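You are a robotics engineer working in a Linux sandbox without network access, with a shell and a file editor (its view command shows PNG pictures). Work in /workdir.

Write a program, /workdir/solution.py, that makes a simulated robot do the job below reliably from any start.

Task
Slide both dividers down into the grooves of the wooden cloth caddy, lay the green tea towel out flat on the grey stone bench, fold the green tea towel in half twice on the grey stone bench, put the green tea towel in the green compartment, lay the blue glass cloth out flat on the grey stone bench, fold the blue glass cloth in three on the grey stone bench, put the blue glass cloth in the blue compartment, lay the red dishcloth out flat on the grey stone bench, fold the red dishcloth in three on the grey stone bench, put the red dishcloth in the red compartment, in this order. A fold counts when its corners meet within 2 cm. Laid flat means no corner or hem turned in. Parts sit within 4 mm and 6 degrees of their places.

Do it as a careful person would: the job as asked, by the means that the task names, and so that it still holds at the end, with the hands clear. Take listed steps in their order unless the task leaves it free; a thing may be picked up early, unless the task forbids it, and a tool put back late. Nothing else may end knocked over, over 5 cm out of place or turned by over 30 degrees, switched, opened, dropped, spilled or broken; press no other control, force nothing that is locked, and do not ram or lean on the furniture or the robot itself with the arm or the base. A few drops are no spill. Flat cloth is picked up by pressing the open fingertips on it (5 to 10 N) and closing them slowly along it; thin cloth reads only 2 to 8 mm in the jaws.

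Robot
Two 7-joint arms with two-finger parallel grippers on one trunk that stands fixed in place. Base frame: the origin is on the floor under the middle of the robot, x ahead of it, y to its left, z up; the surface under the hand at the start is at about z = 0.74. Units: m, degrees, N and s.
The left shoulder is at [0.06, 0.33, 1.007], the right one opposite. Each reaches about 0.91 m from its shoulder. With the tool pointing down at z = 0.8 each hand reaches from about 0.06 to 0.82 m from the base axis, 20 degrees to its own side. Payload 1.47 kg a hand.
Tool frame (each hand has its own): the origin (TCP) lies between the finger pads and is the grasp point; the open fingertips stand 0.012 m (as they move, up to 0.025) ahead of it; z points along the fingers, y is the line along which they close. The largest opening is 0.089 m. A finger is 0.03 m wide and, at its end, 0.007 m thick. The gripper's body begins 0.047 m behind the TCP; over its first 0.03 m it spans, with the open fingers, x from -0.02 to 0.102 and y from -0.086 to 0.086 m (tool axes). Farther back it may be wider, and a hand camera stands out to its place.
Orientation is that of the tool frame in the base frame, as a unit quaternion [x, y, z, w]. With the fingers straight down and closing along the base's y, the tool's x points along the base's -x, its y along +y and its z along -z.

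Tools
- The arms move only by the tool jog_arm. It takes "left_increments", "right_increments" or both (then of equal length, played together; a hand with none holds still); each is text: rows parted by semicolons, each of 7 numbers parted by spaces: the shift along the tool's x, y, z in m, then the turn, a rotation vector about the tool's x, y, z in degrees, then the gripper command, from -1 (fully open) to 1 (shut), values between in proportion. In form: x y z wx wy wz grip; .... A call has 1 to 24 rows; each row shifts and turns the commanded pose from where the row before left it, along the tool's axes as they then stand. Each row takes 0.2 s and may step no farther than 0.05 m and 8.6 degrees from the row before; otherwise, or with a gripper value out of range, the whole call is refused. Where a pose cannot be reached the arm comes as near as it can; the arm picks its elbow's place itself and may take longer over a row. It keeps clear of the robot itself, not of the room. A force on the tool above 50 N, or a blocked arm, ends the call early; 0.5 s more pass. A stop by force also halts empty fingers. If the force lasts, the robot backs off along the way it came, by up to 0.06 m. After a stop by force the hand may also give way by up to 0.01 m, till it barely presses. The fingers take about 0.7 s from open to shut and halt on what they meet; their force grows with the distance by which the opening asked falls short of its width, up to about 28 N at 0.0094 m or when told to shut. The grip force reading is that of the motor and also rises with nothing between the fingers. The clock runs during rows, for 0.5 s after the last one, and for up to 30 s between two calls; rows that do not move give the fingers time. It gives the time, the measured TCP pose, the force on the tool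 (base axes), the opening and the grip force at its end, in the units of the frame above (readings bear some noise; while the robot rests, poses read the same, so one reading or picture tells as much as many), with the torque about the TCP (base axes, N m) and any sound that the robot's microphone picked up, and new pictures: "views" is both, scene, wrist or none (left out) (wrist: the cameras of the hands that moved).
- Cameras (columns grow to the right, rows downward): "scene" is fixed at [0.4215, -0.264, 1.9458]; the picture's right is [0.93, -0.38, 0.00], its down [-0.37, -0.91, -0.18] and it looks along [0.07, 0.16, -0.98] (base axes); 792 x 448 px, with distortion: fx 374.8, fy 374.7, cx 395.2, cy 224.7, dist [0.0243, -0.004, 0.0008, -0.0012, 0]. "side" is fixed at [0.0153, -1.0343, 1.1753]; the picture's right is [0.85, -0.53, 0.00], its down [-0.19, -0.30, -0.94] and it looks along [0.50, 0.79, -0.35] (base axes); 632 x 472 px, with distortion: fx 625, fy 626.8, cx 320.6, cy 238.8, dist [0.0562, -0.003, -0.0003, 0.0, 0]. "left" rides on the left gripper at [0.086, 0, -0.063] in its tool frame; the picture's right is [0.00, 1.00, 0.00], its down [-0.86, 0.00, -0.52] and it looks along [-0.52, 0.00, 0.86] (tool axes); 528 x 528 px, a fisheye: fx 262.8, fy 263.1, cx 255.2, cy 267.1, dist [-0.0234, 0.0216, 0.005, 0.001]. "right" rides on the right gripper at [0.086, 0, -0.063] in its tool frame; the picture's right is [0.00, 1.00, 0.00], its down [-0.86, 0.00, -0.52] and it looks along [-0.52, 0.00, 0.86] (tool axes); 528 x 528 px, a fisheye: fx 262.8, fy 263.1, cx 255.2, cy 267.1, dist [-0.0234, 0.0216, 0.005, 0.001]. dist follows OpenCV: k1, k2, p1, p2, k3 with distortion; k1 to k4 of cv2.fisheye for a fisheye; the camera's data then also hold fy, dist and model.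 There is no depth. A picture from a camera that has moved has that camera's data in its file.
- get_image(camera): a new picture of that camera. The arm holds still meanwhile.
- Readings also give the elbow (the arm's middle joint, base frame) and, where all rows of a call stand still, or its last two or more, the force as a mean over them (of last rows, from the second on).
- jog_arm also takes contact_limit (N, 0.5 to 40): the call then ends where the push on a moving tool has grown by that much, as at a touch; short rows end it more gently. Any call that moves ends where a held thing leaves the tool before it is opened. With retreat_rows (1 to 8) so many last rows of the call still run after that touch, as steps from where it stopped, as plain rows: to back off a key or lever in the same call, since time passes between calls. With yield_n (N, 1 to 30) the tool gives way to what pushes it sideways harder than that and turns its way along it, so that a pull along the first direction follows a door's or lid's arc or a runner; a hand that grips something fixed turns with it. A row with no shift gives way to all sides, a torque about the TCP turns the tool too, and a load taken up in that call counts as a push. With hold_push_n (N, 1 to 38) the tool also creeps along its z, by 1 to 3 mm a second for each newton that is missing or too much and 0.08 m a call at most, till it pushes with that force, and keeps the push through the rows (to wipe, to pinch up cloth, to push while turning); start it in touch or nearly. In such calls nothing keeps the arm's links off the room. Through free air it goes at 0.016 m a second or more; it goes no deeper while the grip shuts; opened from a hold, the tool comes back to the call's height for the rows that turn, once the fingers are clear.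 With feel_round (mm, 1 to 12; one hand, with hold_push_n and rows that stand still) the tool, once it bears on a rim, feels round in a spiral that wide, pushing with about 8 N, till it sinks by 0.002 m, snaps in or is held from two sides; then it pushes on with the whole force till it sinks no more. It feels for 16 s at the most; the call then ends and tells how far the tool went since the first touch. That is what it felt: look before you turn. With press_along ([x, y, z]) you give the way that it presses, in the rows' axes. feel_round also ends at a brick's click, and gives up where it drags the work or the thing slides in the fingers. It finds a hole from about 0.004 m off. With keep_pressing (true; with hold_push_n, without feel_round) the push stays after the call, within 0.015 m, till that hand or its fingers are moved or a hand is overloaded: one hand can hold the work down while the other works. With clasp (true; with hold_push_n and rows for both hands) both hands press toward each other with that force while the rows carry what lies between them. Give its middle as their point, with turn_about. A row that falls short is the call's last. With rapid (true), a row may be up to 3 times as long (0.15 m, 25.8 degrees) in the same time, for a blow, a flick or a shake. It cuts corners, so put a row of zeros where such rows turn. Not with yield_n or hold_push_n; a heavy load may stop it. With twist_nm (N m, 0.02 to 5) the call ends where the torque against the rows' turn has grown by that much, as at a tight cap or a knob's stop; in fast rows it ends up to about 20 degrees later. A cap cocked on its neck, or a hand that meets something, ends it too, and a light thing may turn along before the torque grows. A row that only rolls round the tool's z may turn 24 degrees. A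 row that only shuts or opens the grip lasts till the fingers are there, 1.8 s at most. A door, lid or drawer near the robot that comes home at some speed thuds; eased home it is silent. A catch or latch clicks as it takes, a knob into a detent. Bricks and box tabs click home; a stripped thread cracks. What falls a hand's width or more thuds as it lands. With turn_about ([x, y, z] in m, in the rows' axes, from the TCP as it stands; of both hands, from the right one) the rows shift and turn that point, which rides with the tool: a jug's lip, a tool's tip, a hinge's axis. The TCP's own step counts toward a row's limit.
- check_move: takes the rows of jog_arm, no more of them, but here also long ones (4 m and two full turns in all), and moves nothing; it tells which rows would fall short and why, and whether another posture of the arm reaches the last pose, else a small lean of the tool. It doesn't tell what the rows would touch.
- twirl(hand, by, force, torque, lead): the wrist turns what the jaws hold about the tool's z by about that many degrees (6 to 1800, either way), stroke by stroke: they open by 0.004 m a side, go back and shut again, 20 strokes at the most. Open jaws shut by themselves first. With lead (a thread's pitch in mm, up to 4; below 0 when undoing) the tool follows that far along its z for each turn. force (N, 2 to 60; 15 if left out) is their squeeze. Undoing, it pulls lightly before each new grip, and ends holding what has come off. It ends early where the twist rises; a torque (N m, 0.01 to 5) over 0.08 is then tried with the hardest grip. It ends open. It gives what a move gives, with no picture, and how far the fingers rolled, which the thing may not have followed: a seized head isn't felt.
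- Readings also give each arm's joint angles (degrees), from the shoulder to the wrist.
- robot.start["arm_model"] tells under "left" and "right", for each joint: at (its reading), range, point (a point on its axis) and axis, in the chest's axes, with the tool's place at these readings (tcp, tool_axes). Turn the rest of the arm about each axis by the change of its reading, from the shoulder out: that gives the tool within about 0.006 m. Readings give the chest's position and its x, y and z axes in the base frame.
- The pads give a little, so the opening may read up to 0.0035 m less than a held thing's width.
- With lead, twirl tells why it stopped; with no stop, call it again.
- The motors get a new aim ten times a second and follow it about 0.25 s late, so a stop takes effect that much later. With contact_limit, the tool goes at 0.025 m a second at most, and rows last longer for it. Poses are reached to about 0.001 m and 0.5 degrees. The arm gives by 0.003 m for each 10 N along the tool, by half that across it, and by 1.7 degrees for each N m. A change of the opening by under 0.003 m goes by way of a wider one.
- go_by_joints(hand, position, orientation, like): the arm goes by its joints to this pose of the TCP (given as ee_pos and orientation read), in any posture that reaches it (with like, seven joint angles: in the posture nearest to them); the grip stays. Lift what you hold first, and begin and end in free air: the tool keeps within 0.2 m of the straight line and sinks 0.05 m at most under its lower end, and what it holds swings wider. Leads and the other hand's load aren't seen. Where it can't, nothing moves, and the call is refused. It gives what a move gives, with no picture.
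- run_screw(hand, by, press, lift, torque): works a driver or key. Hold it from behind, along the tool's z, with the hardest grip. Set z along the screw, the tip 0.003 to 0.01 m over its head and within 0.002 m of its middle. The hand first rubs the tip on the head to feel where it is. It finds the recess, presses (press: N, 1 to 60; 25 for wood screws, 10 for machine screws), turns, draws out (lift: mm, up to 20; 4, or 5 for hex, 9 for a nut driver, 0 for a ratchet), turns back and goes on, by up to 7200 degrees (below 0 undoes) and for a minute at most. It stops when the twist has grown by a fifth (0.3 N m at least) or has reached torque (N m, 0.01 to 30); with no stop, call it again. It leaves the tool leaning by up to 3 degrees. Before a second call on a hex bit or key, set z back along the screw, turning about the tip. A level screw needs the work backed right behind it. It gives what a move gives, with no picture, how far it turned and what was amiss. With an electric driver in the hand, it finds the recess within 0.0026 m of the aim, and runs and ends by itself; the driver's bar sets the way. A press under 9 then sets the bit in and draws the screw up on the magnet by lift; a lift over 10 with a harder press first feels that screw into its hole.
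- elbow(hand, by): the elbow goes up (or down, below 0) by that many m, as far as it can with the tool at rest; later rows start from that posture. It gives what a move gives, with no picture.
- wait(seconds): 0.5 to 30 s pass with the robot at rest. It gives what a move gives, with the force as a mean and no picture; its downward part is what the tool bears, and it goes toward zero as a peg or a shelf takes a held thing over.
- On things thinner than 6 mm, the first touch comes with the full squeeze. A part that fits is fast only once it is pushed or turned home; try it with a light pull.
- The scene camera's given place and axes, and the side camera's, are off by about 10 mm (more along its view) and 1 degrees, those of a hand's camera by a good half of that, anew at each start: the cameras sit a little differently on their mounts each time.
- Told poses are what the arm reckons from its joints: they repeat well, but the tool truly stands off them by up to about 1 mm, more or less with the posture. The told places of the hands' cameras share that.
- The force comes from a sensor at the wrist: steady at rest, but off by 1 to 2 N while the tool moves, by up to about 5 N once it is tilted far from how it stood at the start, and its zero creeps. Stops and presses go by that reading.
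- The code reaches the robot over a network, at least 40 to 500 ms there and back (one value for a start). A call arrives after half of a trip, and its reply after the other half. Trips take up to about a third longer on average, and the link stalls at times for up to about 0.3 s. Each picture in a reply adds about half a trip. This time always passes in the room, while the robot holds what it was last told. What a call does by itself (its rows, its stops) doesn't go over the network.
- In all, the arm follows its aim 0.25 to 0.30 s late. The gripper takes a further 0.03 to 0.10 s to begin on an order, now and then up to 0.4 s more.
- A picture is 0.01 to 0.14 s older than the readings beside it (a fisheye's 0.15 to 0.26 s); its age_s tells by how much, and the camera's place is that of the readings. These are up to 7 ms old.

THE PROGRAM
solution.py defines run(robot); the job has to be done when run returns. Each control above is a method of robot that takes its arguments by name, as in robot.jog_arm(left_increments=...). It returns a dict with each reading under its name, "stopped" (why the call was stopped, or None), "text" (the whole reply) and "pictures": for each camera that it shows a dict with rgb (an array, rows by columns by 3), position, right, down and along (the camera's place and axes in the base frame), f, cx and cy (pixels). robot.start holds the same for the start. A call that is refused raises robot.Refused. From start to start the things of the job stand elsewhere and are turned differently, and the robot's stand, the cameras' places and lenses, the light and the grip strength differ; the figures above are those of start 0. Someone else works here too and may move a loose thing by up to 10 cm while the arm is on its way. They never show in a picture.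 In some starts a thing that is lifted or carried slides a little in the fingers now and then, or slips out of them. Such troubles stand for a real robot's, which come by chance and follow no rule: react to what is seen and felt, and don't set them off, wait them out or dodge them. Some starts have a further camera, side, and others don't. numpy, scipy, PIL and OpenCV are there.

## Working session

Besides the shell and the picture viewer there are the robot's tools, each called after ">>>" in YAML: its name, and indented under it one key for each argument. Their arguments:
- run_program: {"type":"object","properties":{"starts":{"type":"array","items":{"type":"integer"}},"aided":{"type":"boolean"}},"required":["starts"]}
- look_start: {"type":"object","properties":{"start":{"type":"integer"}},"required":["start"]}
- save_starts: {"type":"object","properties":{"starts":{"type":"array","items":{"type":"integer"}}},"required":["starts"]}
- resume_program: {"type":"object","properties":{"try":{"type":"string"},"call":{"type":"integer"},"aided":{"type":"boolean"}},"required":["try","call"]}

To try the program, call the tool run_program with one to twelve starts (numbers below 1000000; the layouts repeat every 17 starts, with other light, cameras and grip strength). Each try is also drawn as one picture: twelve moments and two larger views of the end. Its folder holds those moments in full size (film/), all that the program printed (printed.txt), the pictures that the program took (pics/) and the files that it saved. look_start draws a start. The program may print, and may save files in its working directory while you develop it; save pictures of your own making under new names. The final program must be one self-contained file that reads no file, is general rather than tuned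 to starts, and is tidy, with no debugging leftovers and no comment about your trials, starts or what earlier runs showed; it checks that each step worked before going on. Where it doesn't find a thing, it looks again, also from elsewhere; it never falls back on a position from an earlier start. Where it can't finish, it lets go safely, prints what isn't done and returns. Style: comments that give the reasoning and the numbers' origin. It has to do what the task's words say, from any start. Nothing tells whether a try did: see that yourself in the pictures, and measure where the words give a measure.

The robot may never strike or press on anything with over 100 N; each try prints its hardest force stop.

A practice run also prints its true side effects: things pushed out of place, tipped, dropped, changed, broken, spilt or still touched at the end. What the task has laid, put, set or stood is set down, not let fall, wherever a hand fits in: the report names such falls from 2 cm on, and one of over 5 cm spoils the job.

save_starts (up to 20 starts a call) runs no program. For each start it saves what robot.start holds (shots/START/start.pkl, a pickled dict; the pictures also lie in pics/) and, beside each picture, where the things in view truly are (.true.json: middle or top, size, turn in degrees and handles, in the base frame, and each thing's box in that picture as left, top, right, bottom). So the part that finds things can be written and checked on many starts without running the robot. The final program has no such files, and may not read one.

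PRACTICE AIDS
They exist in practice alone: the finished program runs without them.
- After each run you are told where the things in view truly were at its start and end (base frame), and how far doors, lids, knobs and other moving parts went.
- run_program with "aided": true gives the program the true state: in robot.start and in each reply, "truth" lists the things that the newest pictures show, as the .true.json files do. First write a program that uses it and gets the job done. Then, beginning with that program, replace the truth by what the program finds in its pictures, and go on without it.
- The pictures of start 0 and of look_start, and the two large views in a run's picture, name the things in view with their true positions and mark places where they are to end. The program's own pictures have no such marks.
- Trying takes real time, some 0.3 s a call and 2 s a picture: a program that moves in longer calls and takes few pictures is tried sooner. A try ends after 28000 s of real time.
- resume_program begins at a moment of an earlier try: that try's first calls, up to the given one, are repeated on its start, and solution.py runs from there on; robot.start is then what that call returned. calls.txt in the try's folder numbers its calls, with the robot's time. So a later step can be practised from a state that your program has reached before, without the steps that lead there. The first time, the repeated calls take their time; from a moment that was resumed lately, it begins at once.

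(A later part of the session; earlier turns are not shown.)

```bash
cd /workdir/dev; cat src/g_hands.py
```

```text
# ---------------------------------------------------------------- handling cloth

PITCHES = (0, -10, 10, -20, 20, -30, -40)  # the other way the camera would soon reach the bench
FIRM_GAP = 0.0017  # less in the jaws is a shred of hem, which will slip out
OVERHANG = 0.03  # so much of a packet juts out level over an edge
TIP_EDGE = 0.011  # half the width of a fingertip


class Hold:
    """Where to pinch: the spot, the bearing of the ridge that the jaws raise, and their opening.
    way is a shift along the bench for which the hand must have room too."""

    def __init__(self, xy, ridge, gap=0.04, leeway=22, floor=BENCH_Z, way=None):
        self.xy, self.ridge, self.gap, self.leeway, self.floor = np.array(xy, float), ridge, gap, leeway, floor
        self.stations = [np.zeros(3)] if way is None else [np.zeros(3), at(way, 0)]


def corner_hold(tip, leeway=22):
    """A ridge along the bisector can be smoothed out again, whereas one across it leaves a dog's ear."""
    return Hold(tip.xy - 0.024 * heading(tip.outward), tip.outward, leeway=leeway)


def either_hand(hold):
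    return [{hand: hold} for hand in HANDS]


def resting(xy, yaw, pitch, gap, floor=BENCH_Z):
    """Both fingertips on the floor. Pitched, they touch with their edges on the wrist's side."""
    return tip_pose(at(xy, floor + TIP_EDGE * abs(np.sin(np.radians(pitch)))), yaw, pitch * heading(yaw), gap)


def aloft(xy, height, yaw, lean=(0.0, 0.0)):
    """Shut fingertips at this height over the bench."""
    return tip_pose(at(xy, BENCH_Z + height), yaw, lean)


class Hands(Workplace):
    """The moves with which cloth is looked at, picked up and put down."""

    def __init__(self, robot):
        super().__init__(robot)
        self.gathered = {}  # how much cloth each hand's last pinch drew together

    def lane_right(self):
        """The lane is the free bench that both hands reach: from this y, beside the caddy, to the wall."""
        return float(self.caddy.to_base(CADDY_HALF * CORNERS)[:, 1].max())

    def lane_middle(self, width):
        """The best y for the middle of something this wide: as near to the robot's middle as there is room."""
        least, most = self.lane_right() + 0.05 + width / 2, self.left_wall - 0.07 - width / 2
        return max(least, 0.03) if least < most else (least + most) / 2

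    def travel(self, goals, *then):
        """Bring empty hands to their goals by the first way that has room."""
        now = {h: self.pose(h) for h in goals}

        def raised(poses, apart):
            out = {}
            for h, pose in poses.items():
                p = [min(pose.p[0], self.back - 0.13), min(pose.p[1] + SIDE[h] * apart, self.left_wall - 0.13), max(pose.p[2], 0.9)]
                out[h] = self.within_reach(h, pose.but(p=p, lean=(0, 0)))
            return out

        ways = [[], [raised(goals, 0.06)], [raised(now, 0.06), raised(goals, 0.06)], [raised(now, 0.2), raised(goals, 0.2)],
                [raised(now, 0.35), raised(goals, 0.35)]]
        for way in ways[:-1]:
            try:
                return self.move(*self.eased(self.track([*way, goals], 0.22))[1:-1], goals, *then)
            except NoRoom:
                pass
        return self.move(*ways[-1], goals, *then)

    def straighten(self):
        for hand in HANDS:
            pose = self.pose(hand)
            if norm(self.body(hand, pose)[0][-1] - self.read[hand + "_elbow"]) > 0.035 or abs(self.read[hand + "_joint angles"][2]) > 25:
                self.swing(hand, pose)

    def aside(self, hand, xy):
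        """Where a hand waits while the other one works at xy."""
        if hand == "right":
            return Pose([0.42, min(xy[1] - 0.42, -0.25), 0.98], 170, gap=0.04)
        if xy[1] < self.left_wall - 0.42:
            return Pose([0.49, self.left_wall - 0.13, 1.03], 265, gap=0.04)
        return Pose([0.41, self.left_wall - 0.13, 1.3], 255, gap=0.04)

    def look_down(self, xy, height=0.31):
        """A view of the bench around xy from the left hand, with the right one drawn aside."""
        xy = np.clip(xy, [0.48, -0.2], [self.back - 0.14, self.left_wall - 0.1])
        self.travel({"left": self.viewpoint("left", xy, height, 270), "right": self.aside("right", xy)})
        self.straighten()
        return self.look("left")

    def lane_views(self):
        return [self.look_down([self.front + 0.28, y], 0.38) for y in (self.lane_right() + 0.15, self.left_wall - 0.16)]

    def look_right(self, xy, height=0.3):
        """A view of the bench around xy from the right hand, beyond the lane."""
        self.travel({"left": self.aside("left", [0, min(xy[1], -0.1)])})
        self.rise("right", 0.92)
        self.swing("right", self.viewpoint("right", xy, height, self.middle_yaw("right", xy) - 30))
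        return self.look("right")

    def pinch_poses(self, hand, hold):
        """(cost, pose) of the ways in which a hand can take a hold, best first. The hand may only
        pitch about the closing line, since both fingertips have to bear on the bench."""
        options = []
        for twist in (t for t in (0, 22, -22, 45, -45, 68, -68, 90) if abs(t) <= hold.leeway):
            for yaw in self.yaws(hand, hold.xy, hold.ridge + twist, slack=17):
                for pitch in PITCHES:
                    pose = resting(hold.xy + TIP_EDGE * np.sign(pitch) * heading(yaw), yaw, pitch, hold.gap, hold.floor)
                    if all(self.can_land(hand, pose.shifted(by), hold.floor > BENCH_Z) for by in hold.stations):
                        cost = (twist / 40) ** 2 + abs(pitch) / 12 + (abs(yaw - self.middle_yaw(hand, hold.xy)) / 170) ** 3
                        options.append((cost, pose))
        return sorted(options, key=lambda option: option[0])

    def fits(self, hand, pose, in_caddy=False):
        """Whether a hand on the bench keeps off the walls and the caddy."""
        centres, radii = self.body(hand, pose)
        room = np.r_[self.from_caddy(centres[:2]) + in_caddy, self.room_around(centres[2:])]
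        return min((room - radii).min(), self.elbow_room(hand, centres)) > 0.004

    def can_land(self, hand, pose, in_caddy=False):
        above = pose.shifted(UP * 0.06)
        return self.reaches(hand, above) and self.fits(hand, pose, in_caddy) and self.fits(hand, above, in_caddy)

    def pair_plan(self, holds, extra_cost=lambda hand, pose: 0.0):
        """(cost, poses) of the cheapest way to take {hand: Hold} with room between the hands, or None."""
        options = {h: sorted(((c + extra_cost(h, p), p) for c, p in self.pinch_poses(h, holds[h])), key=lambda x: x[0])[:20] for h in HANDS}
        pairs = sorted(((a + b, {"left": p, "right": q}) for a, p in options["left"] for b, q in options["right"]), key=lambda x: x[0])
        return next(((cost, poses) for cost, poses in pairs[:120]
                     if all(self.clearance({h: p.shifted(UP * z) for h, p in poses.items()}) > 0.004 for z in (0, 0.06))), None)

    def touch_down(self, poses, newtons, rows=4):
        if any(self.holds(h) for h in poses):
            self.set_gap({h: p.gap for h, p in poses.items()})
        self.travel(*({h: p.shifted(UP * z) for h, p in poses.items()} for z in (0.06, 0.025, 0.012, 0.006)))
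        self.press({h: [p.gap] * rows for h, p in poses.items()}, newtons)

    def close_on(self, hands, newtons, still=None):
        """Close the fingers slowly along the cloth that they bear on."""
        gaps = {h: self.asked_gap[h] for h in hands}
        steps = int(min(gaps.values()) / 0.0036)  # steps under 3 mm would go by way of a wider opening
        # Rubbing on the bench can halt the fingers, and they then squeeze only 9.4 mm farther.
        # So the order to shut comes when they are all but there, and again if they still end slack.
        self.press({h: [*np.linspace(gap, 0.004, steps)[1:], 0] for h, gap in gaps.items()}, newtons, still)
        first = {h: (self.gap(h), self.read[h + "_finger_force"]) for h in hands}  #DEV
        slack = [h for h in hands if self.holds(h) and self.read[h + "_finger_force"] < 15]
        if slack:
            self.press({h: [self.gap(h) + 0.002, 0] for h in slack}, 3)
        DEV.log("PINCH", newtons, " ".join(f"{h[0]} {gaps[h]*1000:.0f} p{norm(self.pose(h).lean):.0f} {first[h][0]*1000:.1f}/{first[h][1]:.0f} ={self.gap(h)*1000:.1f}" for h in hands))  #DEV
        self.gathered.update(gaps)

    def pinch(self, poses, still=None):
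        """Press the open fingertips on the cloth and close them, wider each time that they miss."""
        for least in (FIRM_GAP, FIRM_GAP, EMPTY_GAP):
            self.touch_down(poses, 8)
            self.close_on(poses, 8, still)
            poses = {h: p.opened(p.gap + 0.008) for h, p in poses.items() if self.gap(h) < least}
            if not poses:
                return
        raise Trouble("the fingers did not catch the cloth")

    def press(self, gaps, newtons, still=None):
        """Bear on the bench while the fingers go through these openings. With still ({hand: plan direction})
        a hand moves along, so that the cloth stays where it is on that side of it."""
        rows = {}
        for hand in gaps:
            pose = self.pose(hand)
            side = at(still[hand] if still else (0, 0), 0)
            drift = -0.5 * abs(pose.axes[:, 1] @ unit(side)) * pose.axes.T @ side
            rows[hand] = [(drift * change, np.zeros(3), gap) for gap, change in zip(gaps[hand], np.diff([pose.gap, *gaps[hand]]))]
            rows[hand][-1] = (np.zeros(3), *rows[hand][-1][1:])  # a row without a shift waits for the fingers
        self.play(rows, hold_push_n=newtons)

    def slide_plans(self, hand, hold, way):
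        """(cost, poses) of the ways in which a hand can go along with a hold. way: the cloth's frames."""
        spots = [frame.to_base(way[0].to_own(hold.xy)) for frame in way]
        yaws = [y for t in range(-60, 91, 30) if abs(t) <= hold.leeway for y in self.yaws(hand, hold.xy, hold.ridge + t, slack=15)]
        plans = []
        for yaw, wanted in itertools.product(yaws, (0, -20, 20)):
            roll = max(abs(yaw + frame.yaw - self.middle_yaw(hand, xy)) for frame, xy in zip(way, spots))
            poses = []
            for frame, xy in zip(way, spots) if roll < 160 else ():
                options = (resting(xy, yaw + frame.yaw, pitch, hold.gap) for pitch in sorted(PITCHES, key=lambda p: abs(p - wanted)))
                poses.append(next((p for p in options if self.can_land(hand, p)), None))
                if poses[-1] is None:
                    break
            if poses and poses[-1]:
                plans.append((max(norm(p.lean) for p in poses) / 12 + (roll / 170) ** 3 + abs(wrap(yaw - hold.ridge, 180)) / 200, poses))
        return plans

    def slide(self, choices, middle, goal, turn=0.0, stay=False):
        """Push a cloth about on the bench, so that it turns while its middle goes to goal. choices: the
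        {hand: Hold} to pick from. Cloth grips cloth better than stone, so all of it follows, folds and all."""
        count = int(max(norm(goal - middle) / 0.04, abs(turn) / 12)) + 2
        way = [Frame(*(middle + part * (goal - middle)), part * turn) for part in np.linspace(0, 1, count)]
        plans = [(sum(cost for cost, _ in picked), [dict(zip(holds, poses)) for poses in zip(*(poses for _, poses in picked))])
                 for holds in choices for picked in itertools.product(*(self.slide_plans(h, holds[h], way) for h in holds))]
        track = next((track for _, track in sorted(plans, key=lambda plan: plan[0])
                      if len(track[0]) == 1 or all(self.clearance(poses) > 0.008 for poses in track[::-1])), None)
        if track is None:
            DEV.log("NO SLIDE", middle, goal, turn, [{h[0]: (x[h].xy, len(self.slide_plans(h, x[h], way))) for h in x} for x in choices])  #DEV
            raise NoRoom("the hands cannot slide it there")
        for idle in set(HANDS) - set(track[0]):
            self.travel({idle: self.aside(idle, max((poses[OTHER[idle]].p for poses in track), key=lambda p: SIDE[idle] * p[1]))})
        self.touch_down(track[0], 5)
        sunk = {h: self.pose(h).p - pose.p for h, pose in track[0].items()}
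        self.move(*({h: p.shifted(sunk[h]) for h, p in poses.items()} for poses in track[1:]), speed=0.12, hold_push_n=5)
        if not stay:
            self.back_off(sunk)

    def scoop(self, y):
        """With the right hand, grip all the layers of an end that juts out over the bench's front edge.

        One finger passes down in front of it and lifts it, while the other one stays above the bench.
        The tilt and the depth are as large as the knuckle allows, over the robot's own base plate.
        """
        tilt, gap = 30, 0.074
        upper, down = (np.array([np.cos(a), 0, np.sin(a)]) for a in np.radians([tilt, tilt - 90]))

        def with_finger_at(point, opening):
            return tip_pose(point + upper * opening / 2, 270, (tilt, 0), opening)

        before_end = np.array([self.front - OVERHANG - 0.006, y, BENCH_Z + 0.002])
        on_edge = np.array([self.front - 0.002, y, BENCH_Z + 0.005])
        self.travel({"right": with_finger_at(before_end - 0.07 * down, gap)})
        self.swing("right", with_finger_at(before_end - 0.07 * down, gap))
        DEV.snap("right", "scoop0")  #DEV
        self.go("right", *(with_finger_at(before_end + depth * down, gap) for depth in (0, 0.02, 0.028)), speed=0.12)
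        DEV.snap("right", "scoop1")  #DEV
        self.go("right", with_finger_at(on_edge - [0.004, 0, 0.014], 0.06), with_finger_at(on_edge, 0.044), speed=0.03)
        DEV.snap("right", "scoop2")  #DEV
        self.go("right", *(with_finger_at(on_edge, opening) for opening in np.linspace(0.039, 0.006, 8)))
        self.set_gap({"right": 0.0})
        DEV.snap("right", "scoop3"); DEV.log("SCOOP", round(self.gap("right") * 1000, 1), self.read["right_finger_force"], self.force("right"))  #DEV

    def check_hold(self, hands):
        if not all(self.holds(h) for h in hands):
            raise Trouble("the cloth has left the fingers")

    def let_go(self, hands, gap=0.04):
        self.set_gap({h: gap for h in hands})
        self.back_off(hands)

    def smooth_off(self, hands, still=None, beyond=0.016):
        """Undo a pinch: the cloth keeps its creases unless the fingers rub them out as they open."""
        self.press({h: [0] * 4 + [*np.linspace(0, self.gathered[h] + beyond, 9)] for h in hands}, 4, still)
        self.back_off(hands)

    def back_off(self, hands):
        self.carry({h: self.pose(h).shifted(UP * 0.07) for h in hands}, speed=0.15)

    def trail(self, poses_at, length, start, end):
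        """Lay down what hangs by this length over start, drawing it to end.

        The way down is flattest where the foot lands, so that the foot is dragged out and not run over.
        """
        along = unit(end - start)
        way = [(start + 0.02 * along, length), (start + 0.11 * along, length - 0.045), (end - 0.04 * along, 0.02), (end, 0.004)]
        self.carry(*(poses_at(xy, height) for xy, height in way), speed=0.18)

    def put_down(self):
        """After a mishap: set down whatever is in the fingers, well inside the bench's edges."""
        for hand in HANDS:
            if self.asked_gap[hand] == 0 and not self.holds(hand):
                self.set_gap({hand: 0.04})
        now = {h: self.pose(h) for h in HANDS if self.holds(h)}
        if not now:
            return
        tips = np.array([pose.tip for pose in now.values()])
        if tips[:, 2].max() > BENCH_Z + 0.02:
            inward = np.maximum([self.front + 0.16, self.lane_right() + 0.06] - tips[:, :2].min(axis=0), 0)
            self.carry({h: p.shifted(at(inward, 0)) for h, p in now.items()},
                       {h: aloft(p.tip[:2] + inward, 0.01, p.yaw) for h, p in now.items()}, speed=0.15)
        self.smooth_off(now)
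```

```bash
cd /workdir/dev; cat src/i_fold.py src/j_job.py; cat p1.py
```

```text
# ---------------------------------------------------------------- folding and stowing

# (part of the way, part of the height) for laying down what hangs. It starts level, to drag the foot out.
LANDING = [(np.sin(a) ** 1.3, np.cos(a) ** 1.3) for a in np.radians(np.linspace(0, 90, 9))]


class Folder(Cloth):
    """Single layers are folded by their creases, since a hem that is carried over in a pinch stays turned back.
    A pinch from above misses lower layers, so folded cloth is taken by one end, over the bench's edge."""

    def push(self, frame, length, width, goal, turn):
        """Slide the cloth, whose length runs along the frame. A long one needs both hands to turn as a whole."""
        choices = either_hand(Hold(frame.centre, frame.yaw + 90, 0.08, 90 if width > 0.1 else 30))
        if length > 0.3 and abs(turn) > 15:
            choices = [{h: Hold(frame.to_base([way * SIDE[h] * 0.35 * length, 0]), frame.yaw, 0.06, 90) for h in HANDS} for way in (1, -1)]
        self.work.slide(choices, frame.centre, goal, turn)
        self.place = goal
        return self.see()

    def square_up(self, outline, *crease):
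        """Slide the cloth till its long side runs across the lane and both hands reach the crease."""
        w = self.work
        for _ in range(3):
            quad, frame = Quad(outline), outline.box()[0]
            turn = wrap(90 - frame.yaw, 90 if self.long == self.short else 180)
            if abs(turn) < 18 and quad.corners[:, 0].min() > w.front + 0.01 and quad.corners[:, 1].min() > w.lane_right() + 0.01:
                poses = self.crease_poses(quad, *crease)
                if poses:
                    DEV.result(self, "before", quad=quad)  #DEV
                    return poses
            outline = self.push(frame, self.long, self.short, self.work_place(self.long), turn)
        raise Trouble("the hands have no room on the crease")

    def crease_poses(self, quad, part, gap):
        """How both hands pinch the line that lies this part of the way from the near side to the far."""
        near_right, far_right, far_left, near_left = quad.corners
        ends = {"right": near_right + part * (far_right - near_right), "left": near_left + part * (far_left - near_left)}
        along = unit(ends["left"] - ends["right"])
        for inset in (0.018, 0.03):
            plan = self.work.pair_plan({h: Hold(ends[h] - SIDE[h] * inset * along, bearing(along), gap, 0) for h in HANDS})
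            if plan:
                DEV.log("CREASE", inset, {h[0]: (round(p.yaw), round(norm(p.lean))) for h, p in plan[1].items()})  #DEV
                return plan[1], across(along)
        return None

    def lay_off(self, hands, forward):
        """Let go so that what stands between the fingers topples forward."""
        w = self.work
        w.move({h: w.pose(h).but(gap=0.02).shifted(UP * 0.006) for h in hands})
        w.set_gap({h: 0.02 for h in hands})
        w.carry(*({h: w.pose(h).shifted(at(0.03 * forward, up)) for h in hands} for up in (0.012, 0.08)), speed=0.12)

    def halve(self, outline):
        """Lift the cloth by its long middle line, and trail it down with the halves hanging together."""
        w = self.work
        poses, forward = self.square_up(outline, 0.5, 0.04)
        w.pinch(poses)
        now = {h: w.pose(h) for h in HANDS}
        hang = (self.short - max(w.gathered[h] for h in HANDS)) / 2 + 0.005
        end = (now["left"].tip[0] + now["right"].tip[0]) / 2 - 0.46
        start = end - hang - DEV.pick("drag", (0.05, 0.08))

        def both(ahead, height):
            return {h: aloft(p.tip[:2] + ahead * forward, height, p.yaw, p.lean) for h, p in now.items()}

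        w.carry(both(0.3 * start, hang + 0.02), both(start, hang + 0.03), speed=0.12)
        w.check_hold(HANDS)
        DEV.hanging(self, forward)  #DEV
        w.carry(*(both(start + (end - start) * ahead, 0.008 + (hang + 0.004) * up) for ahead, up in LANDING), speed=0.1)
        self.place = (now["left"].tip[:2] + now["right"].tip[:2]) / 2 + (end - hang / 2) * forward
        self.lay_off(HANDS, forward)
        return self.check_fold(self.long, self.short / 2)

    def take_end(self, outline, length, width):
        """Push a folded cloth over the bench's edge and grip that end. Gives the middle of its far end."""
        w = self.work
        y = max(w.lane_right() + width / 2 + 0.025, 0.02)
        for _ in range(3):
            frame, size = outline.box()
            if abs(frame.yaw) < 15 and abs(frame.centre[1] - y) < 0.05:
                break
            outline = self.push(frame, length, width, np.array([max(w.front + length / 2 + 0.02, 0.44), y + 0.02]), -frame.yaw)
        keep = DEV.picks; DEV.result(self, "slid", outline); DEV.picks = keep  #DEV
        goal = np.array([w.front - OVERHANG + size[0] / 2, y])
        # The left hand stays on it, or the right one would only push it back.
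        w.slide([{"left": Hold(frame.to_base([0.15 - size[0] / 2, 0]), frame.yaw, min(0.08, width - 0.03), 15)}], frame.centre, goal, -frame.yaw, stay=True)
        w.scoop(y)
        w.back_off(["left"])
        w.travel({"left": w.aside("left", [0, -0.1])})
        w.check_hold(["right"])
        return goal + [size[0] / 2, 0]

    def halve_again(self, outline):
        """Carry one end of the strip over onto the other. Up and down at 45 degrees, the part that is
        in the air always hangs plumb, and does not pull at the part that lies."""
        w = self.work
        far = self.take_end(outline, self.long, self.short / 2)
        start = w.pose("right").tip[:2]
        end = far - [OVERHANG - 0.005, 0]
        top = 0.5 * norm(end - start)
        for part, height, lean in ((0.2, 0.4, 5), (0.42, 0.85, 0), (0.58, 0.85, 0), (0.8, 0.45, -15), (0.95, 0.15, -30), (1, 0.0, -30)):
            w.carry({"right": aloft(start + part * (end - start), 0.012 + height * top, 270, (lean, 0))}, speed=0.1)
            DEV.track(self)  #DEV
        DEV.snap("right", "flip")  #DEV
        self.lay_off(["right"], unit(end - start))
        self.place = (start + 3 * far) / 4
        return self.check_fold(self.long / 2, self.short / 2)

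    def fold_in_three(self, outline):
        """Lift the line one third in from the far hem and carry it over the near hem: a zigzag of three layers."""
        w = self.work
        gap = DEV.pick("zgap", (0.034, 0.045))
        poses, forward = self.square_up(outline, 2 / 3, gap)
        w.pinch(poses, {h: forward for h in HANDS})
        now = {h: w.pose(h) for h in HANDS}
        way = 2 / 3 * self.long - 0.75 * gap + DEV.pick("more", (0, 0.01))
        top = DEV.pick("top", (0.045, 0.057, 0.07))
        w.carry(*({h: aloft(p.tip[:2] + way * (1 - np.cos(np.pi * k)) / 2 * forward, 0.003 + 0.009 * k + top * np.sin(np.pi * k), p.yaw, p.lean)
                   for h, p in now.items()} for k in np.linspace(0.1, 1, 10)), speed=0.1)
        self.place = self.place + self.long / 3 * forward
        self.lay_off(HANDS, forward)
        return self.check_fold(self.long, self.short / 3)

    def check_fold(self, length, width):
        """Layers that do not meet make the packet larger than one of them."""
        outline = self.see()
        excess = outline.box()[1] - [length, width]
        DEV.result(self, f"fold{length*1000:.0f}x{width*1000:.0f}", outline, extra=("excess", mm(excess), "fill", round(outline.area / length / width, 2)))  #DEV
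        if np.abs(excess).max() > 0.03:
            raise Trouble("the fold came out crooked")
        return outline

    def fold(self, outline):
        return self.halve_again(self.halve(outline)) if self.colour == "green" else self.fold_in_three(outline)

    def stow(self, outline):
        """Let the packet hang by one end, and trail it down along its compartment."""
        w = self.work
        length, width = (self.long / 2, self.short / 2) if self.colour == "green" else (self.long, self.short / 3)
        self.in_compartment()
        self.take_end(outline, length, width)
        hang = length - OVERHANG + 0.005
        tip = w.pose("right").tip[:2]
        w.carry(*({"right": aloft(tip + [ahead * hang, 0], up * (hang + 0.08), 270, (lean, 0))}
                  for ahead, up, lean in ((0.08, 0.2, 20), (0.3, 0.5, 10), (0.7, 0.75, 0), (0.8, 1, 0))), speed=0.12)
        w.check_hold(["right"])
        DEV.track(self)  #DEV
        goal = w.caddy.to_base([0, COMPARTMENTS[self.colour][0]])
        inward = w.caddy.u * -np.sign(w.caddy.u @ [0.5, 1])
        yaw = 225 + wrap(bearing(inward) + 90 - 225, 180)

        def along(ahead, height, lean=0.0):
            return {"right": aloft(goal + ahead * inward, height, yaw, -lean * inward)}

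        start, end = -0.128, hang - length / 2 + 0.005
        w.carry(along(start, hang + 0.08), speed=0.15)
        DEV.track(self)  #DEV
        w.carry(*(along(start + (end - start) * ahead, 0.016 + hang * up, 20 * ahead) for ahead, up in LANDING), speed=0.1)
        w.check_hold(["right"])
        DEV.snap("right", "laid")  #DEV
        pose = w.pose("right")
        w.go("right", pose.but(gap=0.016))
        w.set_gap({"right": 0.016})
        w.carry(*({"right": pose.but(gap=0.016).shifted(at(0.012 * inward, up))} for up in (0.012, 0.09)), speed=0.1)
        DEV.stowed(self, self.in_compartment())  #DEV
# ---------------------------------------------------------------- the job

def clear_lane(work, cloth, waiting):
    """See to it that this cloth, and no other, lies in the lane. A neighbour may cling to one that is carried."""
    for _ in range(10):
        views = work.lane_views()
        present = [c for c in (cloth, *waiting) if any(c.shows_in_lane(view) for view in views)]
        if present == [cloth]:
            return
        if present:
            present[-1].park()
        else:
            cloth.fetch()
    raise Trouble("the cloths do not come apart")
def main(robot):
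    w=DEV.work=Hands(robot); w.survey(); L=layout(w); colour=["green","blue","green","red"][(L+SHIFT)%4]; DEV.log("STATE layout",L,colour); DEV.limit=LIMIT
    try: Dividers(w).set_both()
    except Trouble as t: DEV.log("TROUBLE",t)
    others=[Folder(w,c,y) for c,y in zip([c for c in ("green","blue","red") if c!=colour],(-0.8,-1.0))]
    DEV.focus=colour; c=Folder(w,colour,-0.6)
    for _ in range(12):
        try: clear_lane(w,c,others); c.stow(c.fold(c.lay_flat())); c.parking=w.caddy.centre
        except Trouble as t: DEV.log("TROUBLE",t); w.put_down()
        if time.time()-DEV.t0>LIMIT: break
LIMIT=2000; SHIFT=1
```

```bash
cd /workdir/dev; cat src/h_cloth.py
```

```text
# ---------------------------------------------------------------- laying a cloth flat

class Lost(Trouble):
    """The cloth is not in the lane."""


class Cloth:
    def __init__(self, work, colour, parking):
        self.work, self.colour = work, colour
        self.long, self.short = CLOTH_SIZE[colour]
        self.diagonal = float(np.hypot(self.long, self.short))
        self.place = np.array([work.front + 0.28, 0.27])
        self.parking = np.array([work.front + 0.2, parking])
        self.held = []  # where the hands last let go of it

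    def shows_in_lane(self, view):
        outline = find_cloth(view, self.colour, self.work)
        if outline is None or outline.centre[1] < self.work.lane_right() - 0.03:
            return None
        self.place = (outline.rim.min(axis=0) + outline.rim.max(axis=0)) / 2
        return outline

    def see(self):
        w = self.work
        for height in (0.31, 0.33, 0.36, 0.4):
            outline = self.shows_in_lane(w.look_down(self.place, height))
            if outline and (outline.whole or height == 0.4):
                return outline
            if not outline and not any(self.shows_in_lane(view) for view in w.lane_views()):
                break
        raise Lost("the cloth was not found")

    def work_place(self, width):
        """Where the middle of something this wide is best put for both hands to work on it."""
        return np.array([max(self.work.front + 0.26, 0.51), self.work.lane_middle(width)])

    def was_held(self, xy):
        return any(norm(xy - spot) < 0.06 for spot in self.held)

    def lay_flat(self):
        """Hanging and trailing opens the heap, but the cloth remembers its creases, and small flaps
        stay turned in. Those on top are swept out; those beneath come on top when it is turned over."""
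        best, stalls, turned_over = 0.0, 0, False
        for _ in range(24):
            try:
                outline = self.see()
                spread = Spread(outline)
                DEV.state(self, outline, spread)  #DEV
                if spread.opened:
                    outline, spread = self.sweep_out(outline, spread)
                if spread.flat:
                    return outline
                stalls, best = (0, spread.fill) if spread.fill > best + 0.03 else (stalls + 1, best)
                turned_over = not turned_over and (stalls == 3 or stalls > 0 and spread.opened and spread.missing.max() < 0.065)
                if stalls > 4 or not self.lay_by_two(outline, turned_over):
                    self.lay_by_one(outline.tips)
                    best = 0.0
            except Lost:
                raise
            except Trouble as trouble:
                DEV.log("TROUBLE", trouble)  #DEV
                self.work.put_down()
                best = min(best, 0.3)
        raise Trouble("it would not lie flat")

    def sweep_out(self, outline, spread):
        """Sweep toward the corners of the hems that are too short, for as long as that helps."""
        def merit():
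            return spread.fill - np.maximum(spread.short, 0).sum() - spread.blunt.sum()

        best, in_vain = merit(), []
        for _ in range(10):
            options = []
            for i in range(4):
                for j, direction in (((i + 1) % 4, unit(spread.hems[i])), (i, -unit(spread.hems[i]))):
                    lack = (spread.corners[j] - spread.shown[j]) @ direction
                    need = max(spread.short[i], 1.5 * spread.blunt[j])
                    alike = [norm(xy - spread.shown[j]) < 0.1 for xy, way in in_vain if way @ direction > 0.7]
                    if need > 0.009 and not any(alike):
                        rank = need * (1 + self.was_held(spread.shown[j])) + 0.5 * lack + 2 * spread.blunt[j]
                        options.append((rank / (1 + 2 * len(alike)), j, 2 * i + 1 - j, direction, min(max(need, lack), 0.09)))
            if spread.flat or not spread.opened or not options or len(in_vain) == 3:
                break
            _, j, other, direction, depth = max(options, key=lambda option: option[0])
            in_vain.append((spread.shown[j], direction))
            if self.sweep(outline, spread.shown[j], spread.shown[other % 4], direction, depth):
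                outline = self.see()
                spread = Spread(outline)
                DEV.state(self, outline, spread)  #DEV
            if merit() > best + 0.012:
                best, in_vain = merit(), []
        return outline, spread

    def sweep(self, outline, corner, far_corner, direction, depth):
        """One hand holds the far end of a hem down, while the other grazes along it and off its corner.
        That unrolls a flap and drives out ridges. Across the weave the cloth would only be pulled askew."""
        w = self.work
        inward = across(direction) * np.sign(across(direction) @ (outline.centre - corner))
        start = outline.nearest(corner - (depth + 0.03) * direction - 0.03 * inward) + 0.018 * inward
        way = ((corner - start) @ direction + depth + 0.006) * direction
        end = np.clip(start + way, [0.29, w.lane_right() + 0.035], [w.back - 0.055, w.left_wall - 0.065])
        shift = end - start - way
        if norm(shift) > 0.012:
            spot = outline.centre + 0.06 * unit(shift)
            w.slide(either_hand(Hold(spot, bearing(shift), 0.08, 90)), spot, spot + shift)
            start, far_corner, self.place = start + shift, far_corner + shift, self.place + shift
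        anchor = far_corner + 0.04 * direction + 0.025 * inward
        for spot in (anchor, (2 * anchor + start) / 3 + 0.04 * inward, anchor + 0.1 * inward):
            holds = Hold(start, bearing(direction) + DEV.pick("blade", (0, 90)), 0.012, 45, way=end - start), Hold(spot, bearing(direction), 0.025, 90)
            plans = [(*plan, hand) for hand in HANDS for plan in [w.pair_plan(dict(zip((hand, OTHER[hand]), holds)))] if plan]
            if plans:
                break
        else:
            DEV.log("SWEEP none", start, end)  #DEV
            return False
        _, poses, hand = min(plans, key=lambda plan: plan[0])
        w.touch_down(poses, 5, rows=8)
        grazing = w.pose(hand).shifted(UP * DEV.pick("lift", (0.001, 0.0017, 0.0026)))
        w.go(hand, grazing)
        first = w.force(hand)  #DEV
        stop = w.go(hand, grazing.shifted(at(end - start, 0)), contact_limit=8)
        DEV.log("SWEEP", hand[0], mm(depth), DEV.picks, "pitch", round(poses[hand].lean @ direction), "F", first[2], "anchor", w.force(OTHER[hand]), stop); DEV.picks = {}; DEV.arrow = (start, end)  #DEV
        w.back_off(HANDS)
        return True

    def take_tip(self, hand, tips):
        """Pinch the likeliest corner that this hand reaches; gives the corner's bearing less the hand's yaw."""
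        w = self.work
        options = [(0.12 * cost - tip.trust, pose, tip) for tip in tips
                   if tip.xy[0] > w.front + 0.012 and corner_hold(tip).xy[0] > w.front + 0.025
                   for cost, pose in w.pinch_poses(hand, corner_hold(tip, 45))[:1]]
        if not options:
            return None
        _, pose, tip = min(options, key=lambda option: option[0])
        DEV.log("ONE", hand, tip.xy, round(tip.trust, 2))  #DEV
        w.travel({OTHER[hand]: w.aside(OTHER[hand], tip.xy)})
        w.pinch({hand: pose})
        return tip.outward - pose.yaw

    def lay_by_one(self, tips):
        """Hung from any point and drawn across the lane, a cloth trails one of its own corners."""
        w = self.work
        offset = self.take_tip("left", tips)
        if offset is None:
            raise Trouble("no edge of the cloth is within reach")
        length, y = self.diagonal - 0.045, w.lane_middle(0.2)
        start = np.array([w.front + 0.09, y])
        end = np.array([w.back - 0.08, min(y + 0.7 * length, w.left_wall - 0.13)])
        end = start + unit(end - start) * min(norm(end - start), length + 0.12)
        here = w.pose("left")
        yaw = min(w.yaws("left", (start + end) / 2, bearing(end - start) - offset + 180, 360, -6), key=lambda y: abs(y - here.yaw))
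        w.carry({"left": aloft(here.tip[:2] + 0.15 * (start - here.tip[:2]), 0.6 * length, here.yaw + 0.4 * (yaw - here.yaw))},
                {"left": aloft(start, length + 0.04, yaw)})
        w.check_hold(["left"])
        self.place = (start + end) / 2
        w.trail(lambda xy, height: {"left": aloft(xy, height, yaw)}, length, start, end)
        self.held = []
        w.let_go(["left"])

    def lay_by_two(self, outline, turn_over):
        """Hang the cloth between both hands, draw it taut and lay it down. Tells whether two tips lent themselves to it."""
        w = self.work
        tips = [t for t in outline.tips if t.xy[0] > w.front + 0.008 and corner_hold(t).xy[0] > w.front + 0.022]
        pairs = []
        for left in tips:
            for right in tips:
                line = left.xy - right.xy
                if 0.11 < norm(line) < self.diagonal - 0.05 and abs(wrap(bearing(line) - 90)) < 115:
                    behind = np.mean((outline.inside - right.xy) @ across(unit(line)) < 0)
                    # Best are two open corners with a whole hem between them, and all the cloth on one
                    # side of it. What was held last time cannot have fallen open, so it is left to hang now.
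                    hem = max(np.exp(-((norm(line) - side) / 0.025) ** 2) for side in (self.long, self.short))
                    merit = (sum(t.trust + 0.6 * t.clean - 0.2 * self.was_held(t.xy) for t in (left, right))
                             + 0.5 * hem * min(left.clean, right.clean) + 0.5 * norm(line) / self.long
                             - 2 * min(behind, 1 - behind) + 0.1 * behind)
                    pairs.append((merit, {"left": left, "right": right}, 1.0 if behind > 0.5 else -1.0))
        plans = []
        for merit, pair, body in sorted(pairs, key=lambda p: -p[0])[:8]:
            turn = wrap(90 - bearing(pair["left"].xy - pair["right"].xy))
            # In the air each corner shall point as it will on the bench.
            turns = {h: turn + np.clip(wrap(bearing([-body, SIDE[h]]) - pair[h].outward - turn), -50, 50) for h in HANDS}
            plan = w.pair_plan({h: corner_hold(pair[h]) for h in HANDS}, lambda h, pose: max(
                abs(pose.yaw + turns[h] - w.middle_yaw(h, [0.45, w.lane_middle(self.long) + SIDE[h] * self.long / 2])) - 140, 0) / 12)
            if plan:
                plans.append((merit - 0.05 * plan[0], plan[1], turns, turn, body, pair))
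        if not plans or max(p[0] for p in plans) < 0.9:
            return False
        merit, poses, turns, turn, body, pair = max(plans, key=lambda p: p[0])
        DEV.log("TWO", round(merit, 2), [(t.xy, round(t.trust, 2), round(t.clean, 2)) for t in pair.values()], "turn", round(turn), "body", body, "over", turn_over)  #DEV
        self.held = [t.xy for t in pair.values()]
        w.pinch(poses, {h: -SIDE[h] * heading(90 - turn) for h in HANDS})
        held = np.array([w.pose(h).tip[:2] for h in HANDS])
        span = norm(held[0] - held[1]) - 0.004

        def both(centre, height, part=1.0):
            half = heading(90 - turn * (1 - part)) * span / 2
            return {h: aloft(centre + SIDE[h] * half, height, poses[h].yaw + part * turns[h]) for h in HANDS}

        def run(length):
            near = np.clip(w.back - 0.23 - length, w.front + 0.06, max(w.front + 0.06, 0.34))
            ends = np.array([[min(near + length + 0.16, w.back - 0.07), 0], [near, 0]]) + [0, w.lane_middle(self.long)]
            return ends if (body > 0) != turn_over else ends[::-1]

        # A corner leaves the jaws level, so the cloth hangs 45 mm less than it is long.
        length = self.short - 0.045
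        origin, start = held.mean(axis=0), run(length)[0]
        w.carry(*(both(origin + part * (start - origin), (length + 0.045) * min(1, 0.25 + 1.2 * part), part)
                  for part in np.linspace(0.1, 1, 6)))
        w.check_hold(HANDS)
        span = max(self.long + 0.01, span + 0.02)
        w.carry(both(start, length + 0.045), contact_limit=3)
        span = norm(w.pose("left").tip - w.pose("right").tip) - 0.008
        DEV.log("SPAN", round(span + 0.008, 3))  #DEV
        if span < self.long - 0.09 or min(t.trust for t in pair.values()) < 0.5:
            length = self.long - 0.03
        start, end = run(length)
        w.carry(both(start, length + 0.045))
        self.place = (start + 2 * end) / 3
        w.trail(both, length, start, end)
        self.held = [w.pose(h).tip[:2] for h in HANDS]
        w.let_go(HANDS) if turn_over else w.smooth_off(HANDS, {h: (0, -SIDE[h]) for h in HANDS})
        return True

    def park(self):
        """Clear the lane: put the cloth on the free bench beyond the tray, with one corner trailing."""
        for _ in range(4):
            tips = self.see().tips
            if self.take_tip("right", tips) is not None:
                return self.ferry(self.parking + [0.07, 0], self.parking - [0.08, 0], 150)
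            self.lay_by_one(tips)
        raise Trouble("the right hand does not reach it")

    def fetch(self):
        """Bring the cloth into the lane from where it waits, or from wherever it has fallen."""
        w = self.work
        for spot in (self.parking, w.caddy.centre, *([w.front + 0.25, y] for y in (-0.6, -0.85, -1.05))):
            outline = find_cloth(w.look_right(np.array(spot)), self.colour, w, anywhere=True)
            if outline and norm(outline.centre - spot) > 0.09:
                outline = find_cloth(w.look_right(outline.centre), self.colour, w, anywhere=True)
            if outline:
                tips = [t for t in outline.tips if w.free_floor(t.xy[None])[0] > 0.045 and w.from_caddy(at(t.xy, 0)[None])[0] > 0]
                if self.take_tip("right", tips) is None:
                    self.take_anywhere(outline.inside)
                break
        else:
            self.take_anywhere(w.caddy.to_base(self.in_compartment()))
        self.ferry(np.array([w.front + 0.38, w.lane_right() + 0.15]), np.array([w.front + 0.1, w.lane_right() + 0.31]), 200)
        self.held = []

    def take_anywhere(self, points):
        """Pinch a cloth that lies on or in something: at one of its points, with a free floor beneath."""
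        w = self.work
        if len(points) < 50:
            raise Trouble("the cloth is nowhere on the bench")
        merit = np.minimum(w.free_floor(points), 0.045) - 0.1 * np.linalg.norm(points - points.mean(axis=0), axis=1)
        for spot in points[np.argsort(-merit)[:400:20]]:
            floor = BENCH_Z if w.from_caddy(at(spot, 0)[None])[0] > 0 else CADDY_FLOOR
            for _, pose in w.pinch_poses("right", Hold(spot, w.caddy.yaw + 90, 0.04, 45, floor))[:1]:
                DEV.log("ONE anywhere", spot)  #DEV
                return w.pinch({"right": pose})
        raise Trouble("the cloth lies out of reach")

    def in_compartment(self):
        """The cloth's white lines over the floor of its own colour, as points in the caddy's axes."""
        w = self.work
        middle, width = COMPARTMENTS[self.colour]
        for _ in range(3):
            before = w.caddy
            view = w.look_right(before.to_base([0, middle]), 0.27)
            w.see_caddy(view.picture)
            if w.caddy.apart(before) < 0.02:
                break
        grid = Grid((-0.14, middle - width / 2 + 0.004), (0.14, middle + width / 2 - 0.004), 0, 0.002)
        rgb = view.sample(at(w.caddy.to_base(grid.xy), CADDY_FLOOR + 0.005))
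        weakest = rgb.min(axis=-1)
        return grid.xy[(weakest > 1.6 * np.percentile(weakest, 40) + 8) & (woodiness(rgb) < 0.12)]

    def ferry(self, start, end, yaw):
        """Take the cloth that the right hand has pinched over the caddy, and trail it from start to end."""
        w = self.work
        here, length = w.pose("right"), self.diagonal - 0.045
        # Straight up first, so that it drags no neighbour along.
        lifted = here.tip[:2] + 0.05 * unit(w.shoulder["right"][:2] - here.tip[:2])
        lifted[0] = max(lifted[0], w.front + 0.12)
        w.carry({"right": aloft(lifted, length + 0.02, (here.yaw + yaw) / 2)})
        w.check_hold(["right"])
        w.carry(*({"right": aloft(xy, length + 0.09, yaw)} for xy in (lifted + 0.1 * (start - lifted), start)))
        self.place = (start + end) / 2
        w.trail(lambda xy, height: {"right": aloft(xy, height, yaw)}, length, start, end)
        w.let_go(["right"])
        w.rise("right", 0.95)
```

```bash
cd /workdir/dev; cat src/e_work.py src/f_dividers.py
```

```text
# ---------------------------------------------------------------- the workplace

class Workplace(Arms):
    """The arms together with what is known of the room: bench, walls, caddy and camera mounts."""

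    def __init__(self, robot):
        super().__init__(robot)
        self.mount = {camera: np.zeros(6) for camera in (*HANDS, "scene")}
        self.caddy = self.tray = None
        self.front, self.back, self.left_wall = -np.inf, np.inf, np.inf
        self.seated = []  # the grooves that hold a divider

    def room_around(self, points):
        room = np.min([self.back - points[:, 0], self.left_wall - points[:, 1], points[:, 2] - BENCH_Z], axis=0)
        return np.minimum(room, self.from_caddy(points)) if self.caddy else room

    def from_caddy(self, points):
        beyond = np.column_stack([np.abs(self.caddy.to_own(points)) - CADDY_HALF, points[:, 2] - CADDY_RIM])
        return np.linalg.norm(np.maximum(beyond, 0), axis=1)

    def free_floor(self, xy):
        """How far each plan position is from the caddy's walls and dividers, the tray and the bench's edge."""
        uv = self.caddy.to_own(xy)
        beyond = (np.abs(uv) - CADDY_HALF).max(axis=1)
        free = np.where(beyond > 0, beyond, np.minimum(-beyond - CADDY_WALL, np.abs(uv[:, 1:] - GROOVES).min(axis=1)))
        if self.tray:
            free = np.minimum(free, (np.abs(self.tray.to_own(xy)) - TRAY_HALF).max(axis=1))
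        return np.minimum(free, xy[:, 0] - self.front + 0.02)

    def picture(self, camera):
        # A fisheye's picture is up to 0.26 s older than its told place, so the hand rests that long.
        time.sleep(0.25)
        return balanced(self.robot.get_image(camera=camera)["pictures"][camera])

    def look(self, camera):
        return View(self.picture(camera), self.mount[camera])

    def viewpoint(self, hand, xy, height, yaw):
        """A pose that shows xy on the bench in the middle of the picture's free part. That lies about
        8 degrees ahead of the plumb line of the camera, which sits 0.086 m behind the fingers."""
        ahead = 0.086 - 0.14 * (height + 0.063)
        return self.within_reach(hand, Pose(at(xy + ahead * heading(yaw), BENCH_Z + height), yaw, gap=FULL_GAP))

    def rest(self, hand):
        """Out of the other hand's way, with the camera turned outward."""
        return Pose([0.40, 0.30 * SIDE[hand], 1.05], 180 + 80 * SIDE[hand], gap=self.asked_gap[hand])

    def rise(self, hand, z):
        pose = self.pose(hand)
        if pose.p[2] < z - 0.01:
            self.go(hand, self.within_reach(hand, pose.but(p=at(pose.p, z))))

    def survey(self):
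        """Find the caddy, and use it as a target to measure how both hand cameras really sit."""
        self.swing("right", self.rest("right"))
        bench_pictures = []
        for pose in (Pose([0.52, 0.2, 1.06], 90), Pose([0.5, 0.34, 1.06], 90, lean=(0, 20))):
            self.swing("left", pose)
            bench_pictures.append(self.picture("left"))
        for _ in range(4):
            if self.calibrate_right():
                break
        else:
            raise Trouble("the caddy was not found")
        for _ in range(3):
            if self.calibrate_left():
                break
        self.front, self.back, self.left_wall = bench_limits(*(View(p, self.mount["left"]) for p in bench_pictures))
        self.measure_front()
        DEV.log("bench", self.front, self.back, self.left_wall)  #DEV

    def measure_front(self):
        """A finger has to pass close by the bench's edge, so that is looked at from straight above."""
        self.swing("right", Pose([self.front, -0.03, BENCH_Z + 0.14], 270, gap=FULL_GAP))
        grid = Grid((self.front - 0.03, -0.03), (self.front + 0.025, 0.09), BENCH_Z, 0.001)
        brightness = np.median(self.look("right").sample(grid.points).min(axis=-1), axis=1)
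        self.front = float(grid.xy[ndimage.gaussian_filter1d(brightness, 1.5, order=1).argmax(), 0, 0])
        self.swing("right", self.rest("right"))

    def calibrate_right(self):
        self.swing("right", self.rest("right"))
        caddy = spot_caddy(self.look("right")) or spot_caddy(self.look("scene"))
        if caddy is None:
            return False
        # Turning the hand tells the camera's offset from the caddy's place, and shifting it tells
        # the camera's turn from the caddy's.
        pictures = []
        for turn, offset, height in ((-90, (0.05, 0.07), 0.27), (0, (-0.10, 0.0), 0.2), (90, (0.03, -0.08), 0.15)):
            target = caddy.centre + offset
            self.swing("right", self.viewpoint("right", target, height, self.middle_yaw("right", target) + turn))
            pictures.append(self.picture("right"))
        spotted = [spot_caddy(View(p), caddy) for p in pictures]
        if None in spotted:
            return False
        # A first guess: the place at which the caddy shows is its own, less the camera's offset.
        effect = np.vstack([np.hstack([np.eye(2), -View(p).axes[:2, :2]]) for p in pictures])
        shown = np.concatenate([s.centre for s in spotted])
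        guess = np.linalg.lstsq(effect, shown, rcond=None)[0]
        if np.abs(effect @ guess - shown).max() > 0.015:
            return False  # it was moved between two pictures
        fit = fit_caddy(pictures, Frame(*guess[:2], spotted[1].yaw), np.r_[0.7 * guess[2:], np.zeros(4)], ("caddy", "mount"))
        if fit:
            self.caddy, self.mount["right"] = fit
        return bool(fit)

    def calibrate_left(self):
        self.swing("right", self.viewpoint("right", self.caddy.centre * [0.85, 1] - [0, 0.17], 0.25, 100))
        pictures = []
        for yaw, offset, height in ((265, (-0.04, 0.16), 0.27), (180, (-0.08, 0.15), 0.2)):
            self.swing("left", self.viewpoint("left", self.caddy.centre + offset, height, yaw))
            pictures.append(self.picture("left"))
        self.swing("left", self.rest("left"))
        self.go("right", self.viewpoint("right", self.caddy.centre, 0.25, 100))
        before = self.caddy
        if not self.see_caddy(self.picture("right")) or self.caddy.apart(before) > 0.003:
            return False
        fit = fit_caddy(pictures, self.caddy, np.zeros(6), ("mount",))
        if fit:
            self.mount["left"] = fit[1]
        return bool(fit)

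    def see_caddy(self, picture):
        """Check the caddy's place in a picture of the right hand, and follow it if it was moved."""
        rough = spot_caddy(View(picture, self.mount["right"]), self.caddy)
        fit = rough and fit_caddy([picture], rough, self.mount["right"], ("caddy",), walls=self.seated)
        if fit:
            self.caddy = fit[0]
        elif rough and rough.apart(self.caddy) > 0.012:
            self.caddy = rough
        return bool(fit)
# ---------------------------------------------------------------- setting the dividers

class Dividers:
    """Moves the dividers from their tray into the grooves, with the right hand."""

    GRIP_Z = DIVIDER_TOP - 0.006  # the pads then cover 31 of its 45 mm
    OPENING = 0.03  # the neighbour in the tray stands 44 mm away

    def __init__(self, work):
        self.work = work

    def set_both(self):
        for _ in range(8):
            empty = [v for v in GROOVES if v not in self.work.seated]
            if not empty:
                return
            try:
                self.take(empty[0])
                self.insert(empty[0])
            except Trouble as trouble:  #DEV
                DEV.log("TROUBLE", trouble); assert not self.holding()  #DEV
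            except Trouble:
                if self.holding():
                    raise
            self.inspect()
        raise Trouble("a divider would not stay in its groove")

    def holding(self):
        return self.work.asked_gap["right"] == 0 and 0.001 < self.work.gap("right") < 0.008

    def yaw_for(self, frame):
        w = self.work
        return min(w.yaws("right", frame.centre, frame.yaw), key=lambda y: abs(y + 20 - w.middle_yaw("right", frame.centre)))

    def find_tray(self):
        w = self.work
        tray = w.tray
        for _ in range(6):
            if tray is None:
                w.swing("right", Pose([0.45, -0.55, 1.08], 160))
                tray = spot_tray(w.look("right"), w.caddy) or spot_tray(w.look("scene"), w.caddy)
                continue
            w.swing("right", w.viewpoint("right", tray.centre, 0.27, self.yaw_for(tray)))
            view = w.look("right")
            tray, aimed = spot_tray(view, w.caddy, tray), tray
            if tray and tray.apart(aimed, 180) < 0.03:
                w.tray = tray
                return view
        raise Trouble("the tray with the dividers was not found")

    def take(self, groove):
        w = self.work
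        view = self.find_tray()
        slots = [Frame(*w.tray.to_base([0, v]), w.tray.yaw) for v in (-0.022, 0.022)]
        found = [d for d in (fit_divider(view, slot, DIVIDER_TOP) for slot in slots) if d]
        if not found:
            raise Trouble("no divider stands in the tray")
        divider = min(found, key=lambda d: norm(d.centre - w.caddy.centre))
        yaw = self.yaw_for(divider)
        w.go("right", w.viewpoint("right", divider.centre, 0.25, yaw))
        divider = fit_divider(w.look("right"), divider, DIVIDER_TOP)
        if divider is None:
            raise Trouble("the divider has been moved")
        grip = Pose(at(divider.centre, self.GRIP_Z), yaw + wrap(divider.yaw - yaw, 180), gap=self.OPENING)
        w.go("right", grip.shifted(UP * 0.04))
        if w.go("right", grip, contact_limit=4):
            w.go("right", grip.shifted(UP * 0.1))
            raise Trouble("the fingers met something on their way round the divider")
        w.set_gap({"right": 0.0})
        w.go("right", grip.but(gap=0.0).shifted(UP * 0.06), speed=0.08)
        if not self.holding():
            raise Trouble("the divider is not in the fingers")

    def insert(self, groove):
        w = self.work
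        # With the TCP at this height the divider's foot is level with the rim.
        mouth = self.GRIP_Z + CADDY_RIM - (DIVIDER_TOP - DIVIDER_HEIGHT)
        for _ in range(4):
            caddy = w.caddy
            place = Frame(*caddy.to_base([0, groove]), caddy.yaw)
            yaw = min(w.yaws("right", place.centre, place.yaw), key=lambda y: abs(y - w.pose("right").yaw))
            above = Pose(at(place.centre, mouth + 0.014), yaw)
            w.go("right", above, speed=0.15)
            w.see_caddy(w.picture("right"))
            if w.caddy.apart(caddy) < 0.005:
                break
        place = Frame(*w.caddy.to_base([0, groove]), w.caddy.yaw)
        aim = Pose(at(place.centre, mouth + 0.002), yaw + wrap(place.yaw - yaw, 180))
        w.go("right", aim)
        w.go("right", aim)
        for radius in (0, 0.0015, 0.0025, 0.0035, 0.0045, 0.0045):
            z = w.pose("right").p[2]
            ring = [aim.but(p=at(place.to_base(radius * heading(a)), z)) for a in range(0, 361, 45)]
            w.go("right", *ring[:9 if radius else 3], aim.but(p=at(place.centre, z)), hold_push_n=2)
            DEV.log("depth", radius, round(mouth - w.pose("right").p[2], 4), "off", place.to_own(w.pose("right").p), "yaw err", round(w.pose("right").yaw - aim.yaw, 2), "tilt torque", round(np.dot(w.read["right_wrist_torque"][:2], place.v), 2))  #DEV
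            if mouth - w.pose("right").p[2] > 0.027:
                break
        w.go("right", w.pose("right").but(p=at(w.pose("right").p, mouth - DIVIDER_HEIGHT - 0.003)), contact_limit=6)
        DEV.log("depth end", mouth - w.pose("right").p[2])  #DEV
        if w.pose("right").p[2] > mouth - DIVIDER_HEIGHT + 0.003:
            raise Trouble("the divider does not enter its grooves")
        w.set_gap({"right": self.OPENING})

    def inspect(self):
        """See from above which grooves hold a divider that is level with the rim."""
        w = self.work
        w.rise("right", CADDY_RIM + 0.07)
        yaw = min(w.yaws("right", w.caddy.centre, w.caddy.yaw), key=lambda y: abs(y - w.pose("right").yaw))
        w.go("right", w.viewpoint("right", w.caddy.to_base([0, np.mean(GROOVES)]), 0.26, yaw))
        picture = w.picture("right")
        w.see_caddy(picture)
        w.seated = []
        for groove in GROOVES:
            place = Frame(*w.caddy.to_base([0, groove]), w.caddy.yaw)
            divider = fit_divider(View(picture, w.mount["right"]), place, CADDY_RIM)
            DEV.log("seated?", divider and place.to_own(divider.centre))  #DEV
            if divider and abs(place.to_own(divider.centre)[1]) < 0.003:
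                w.seated.append(groove)
```

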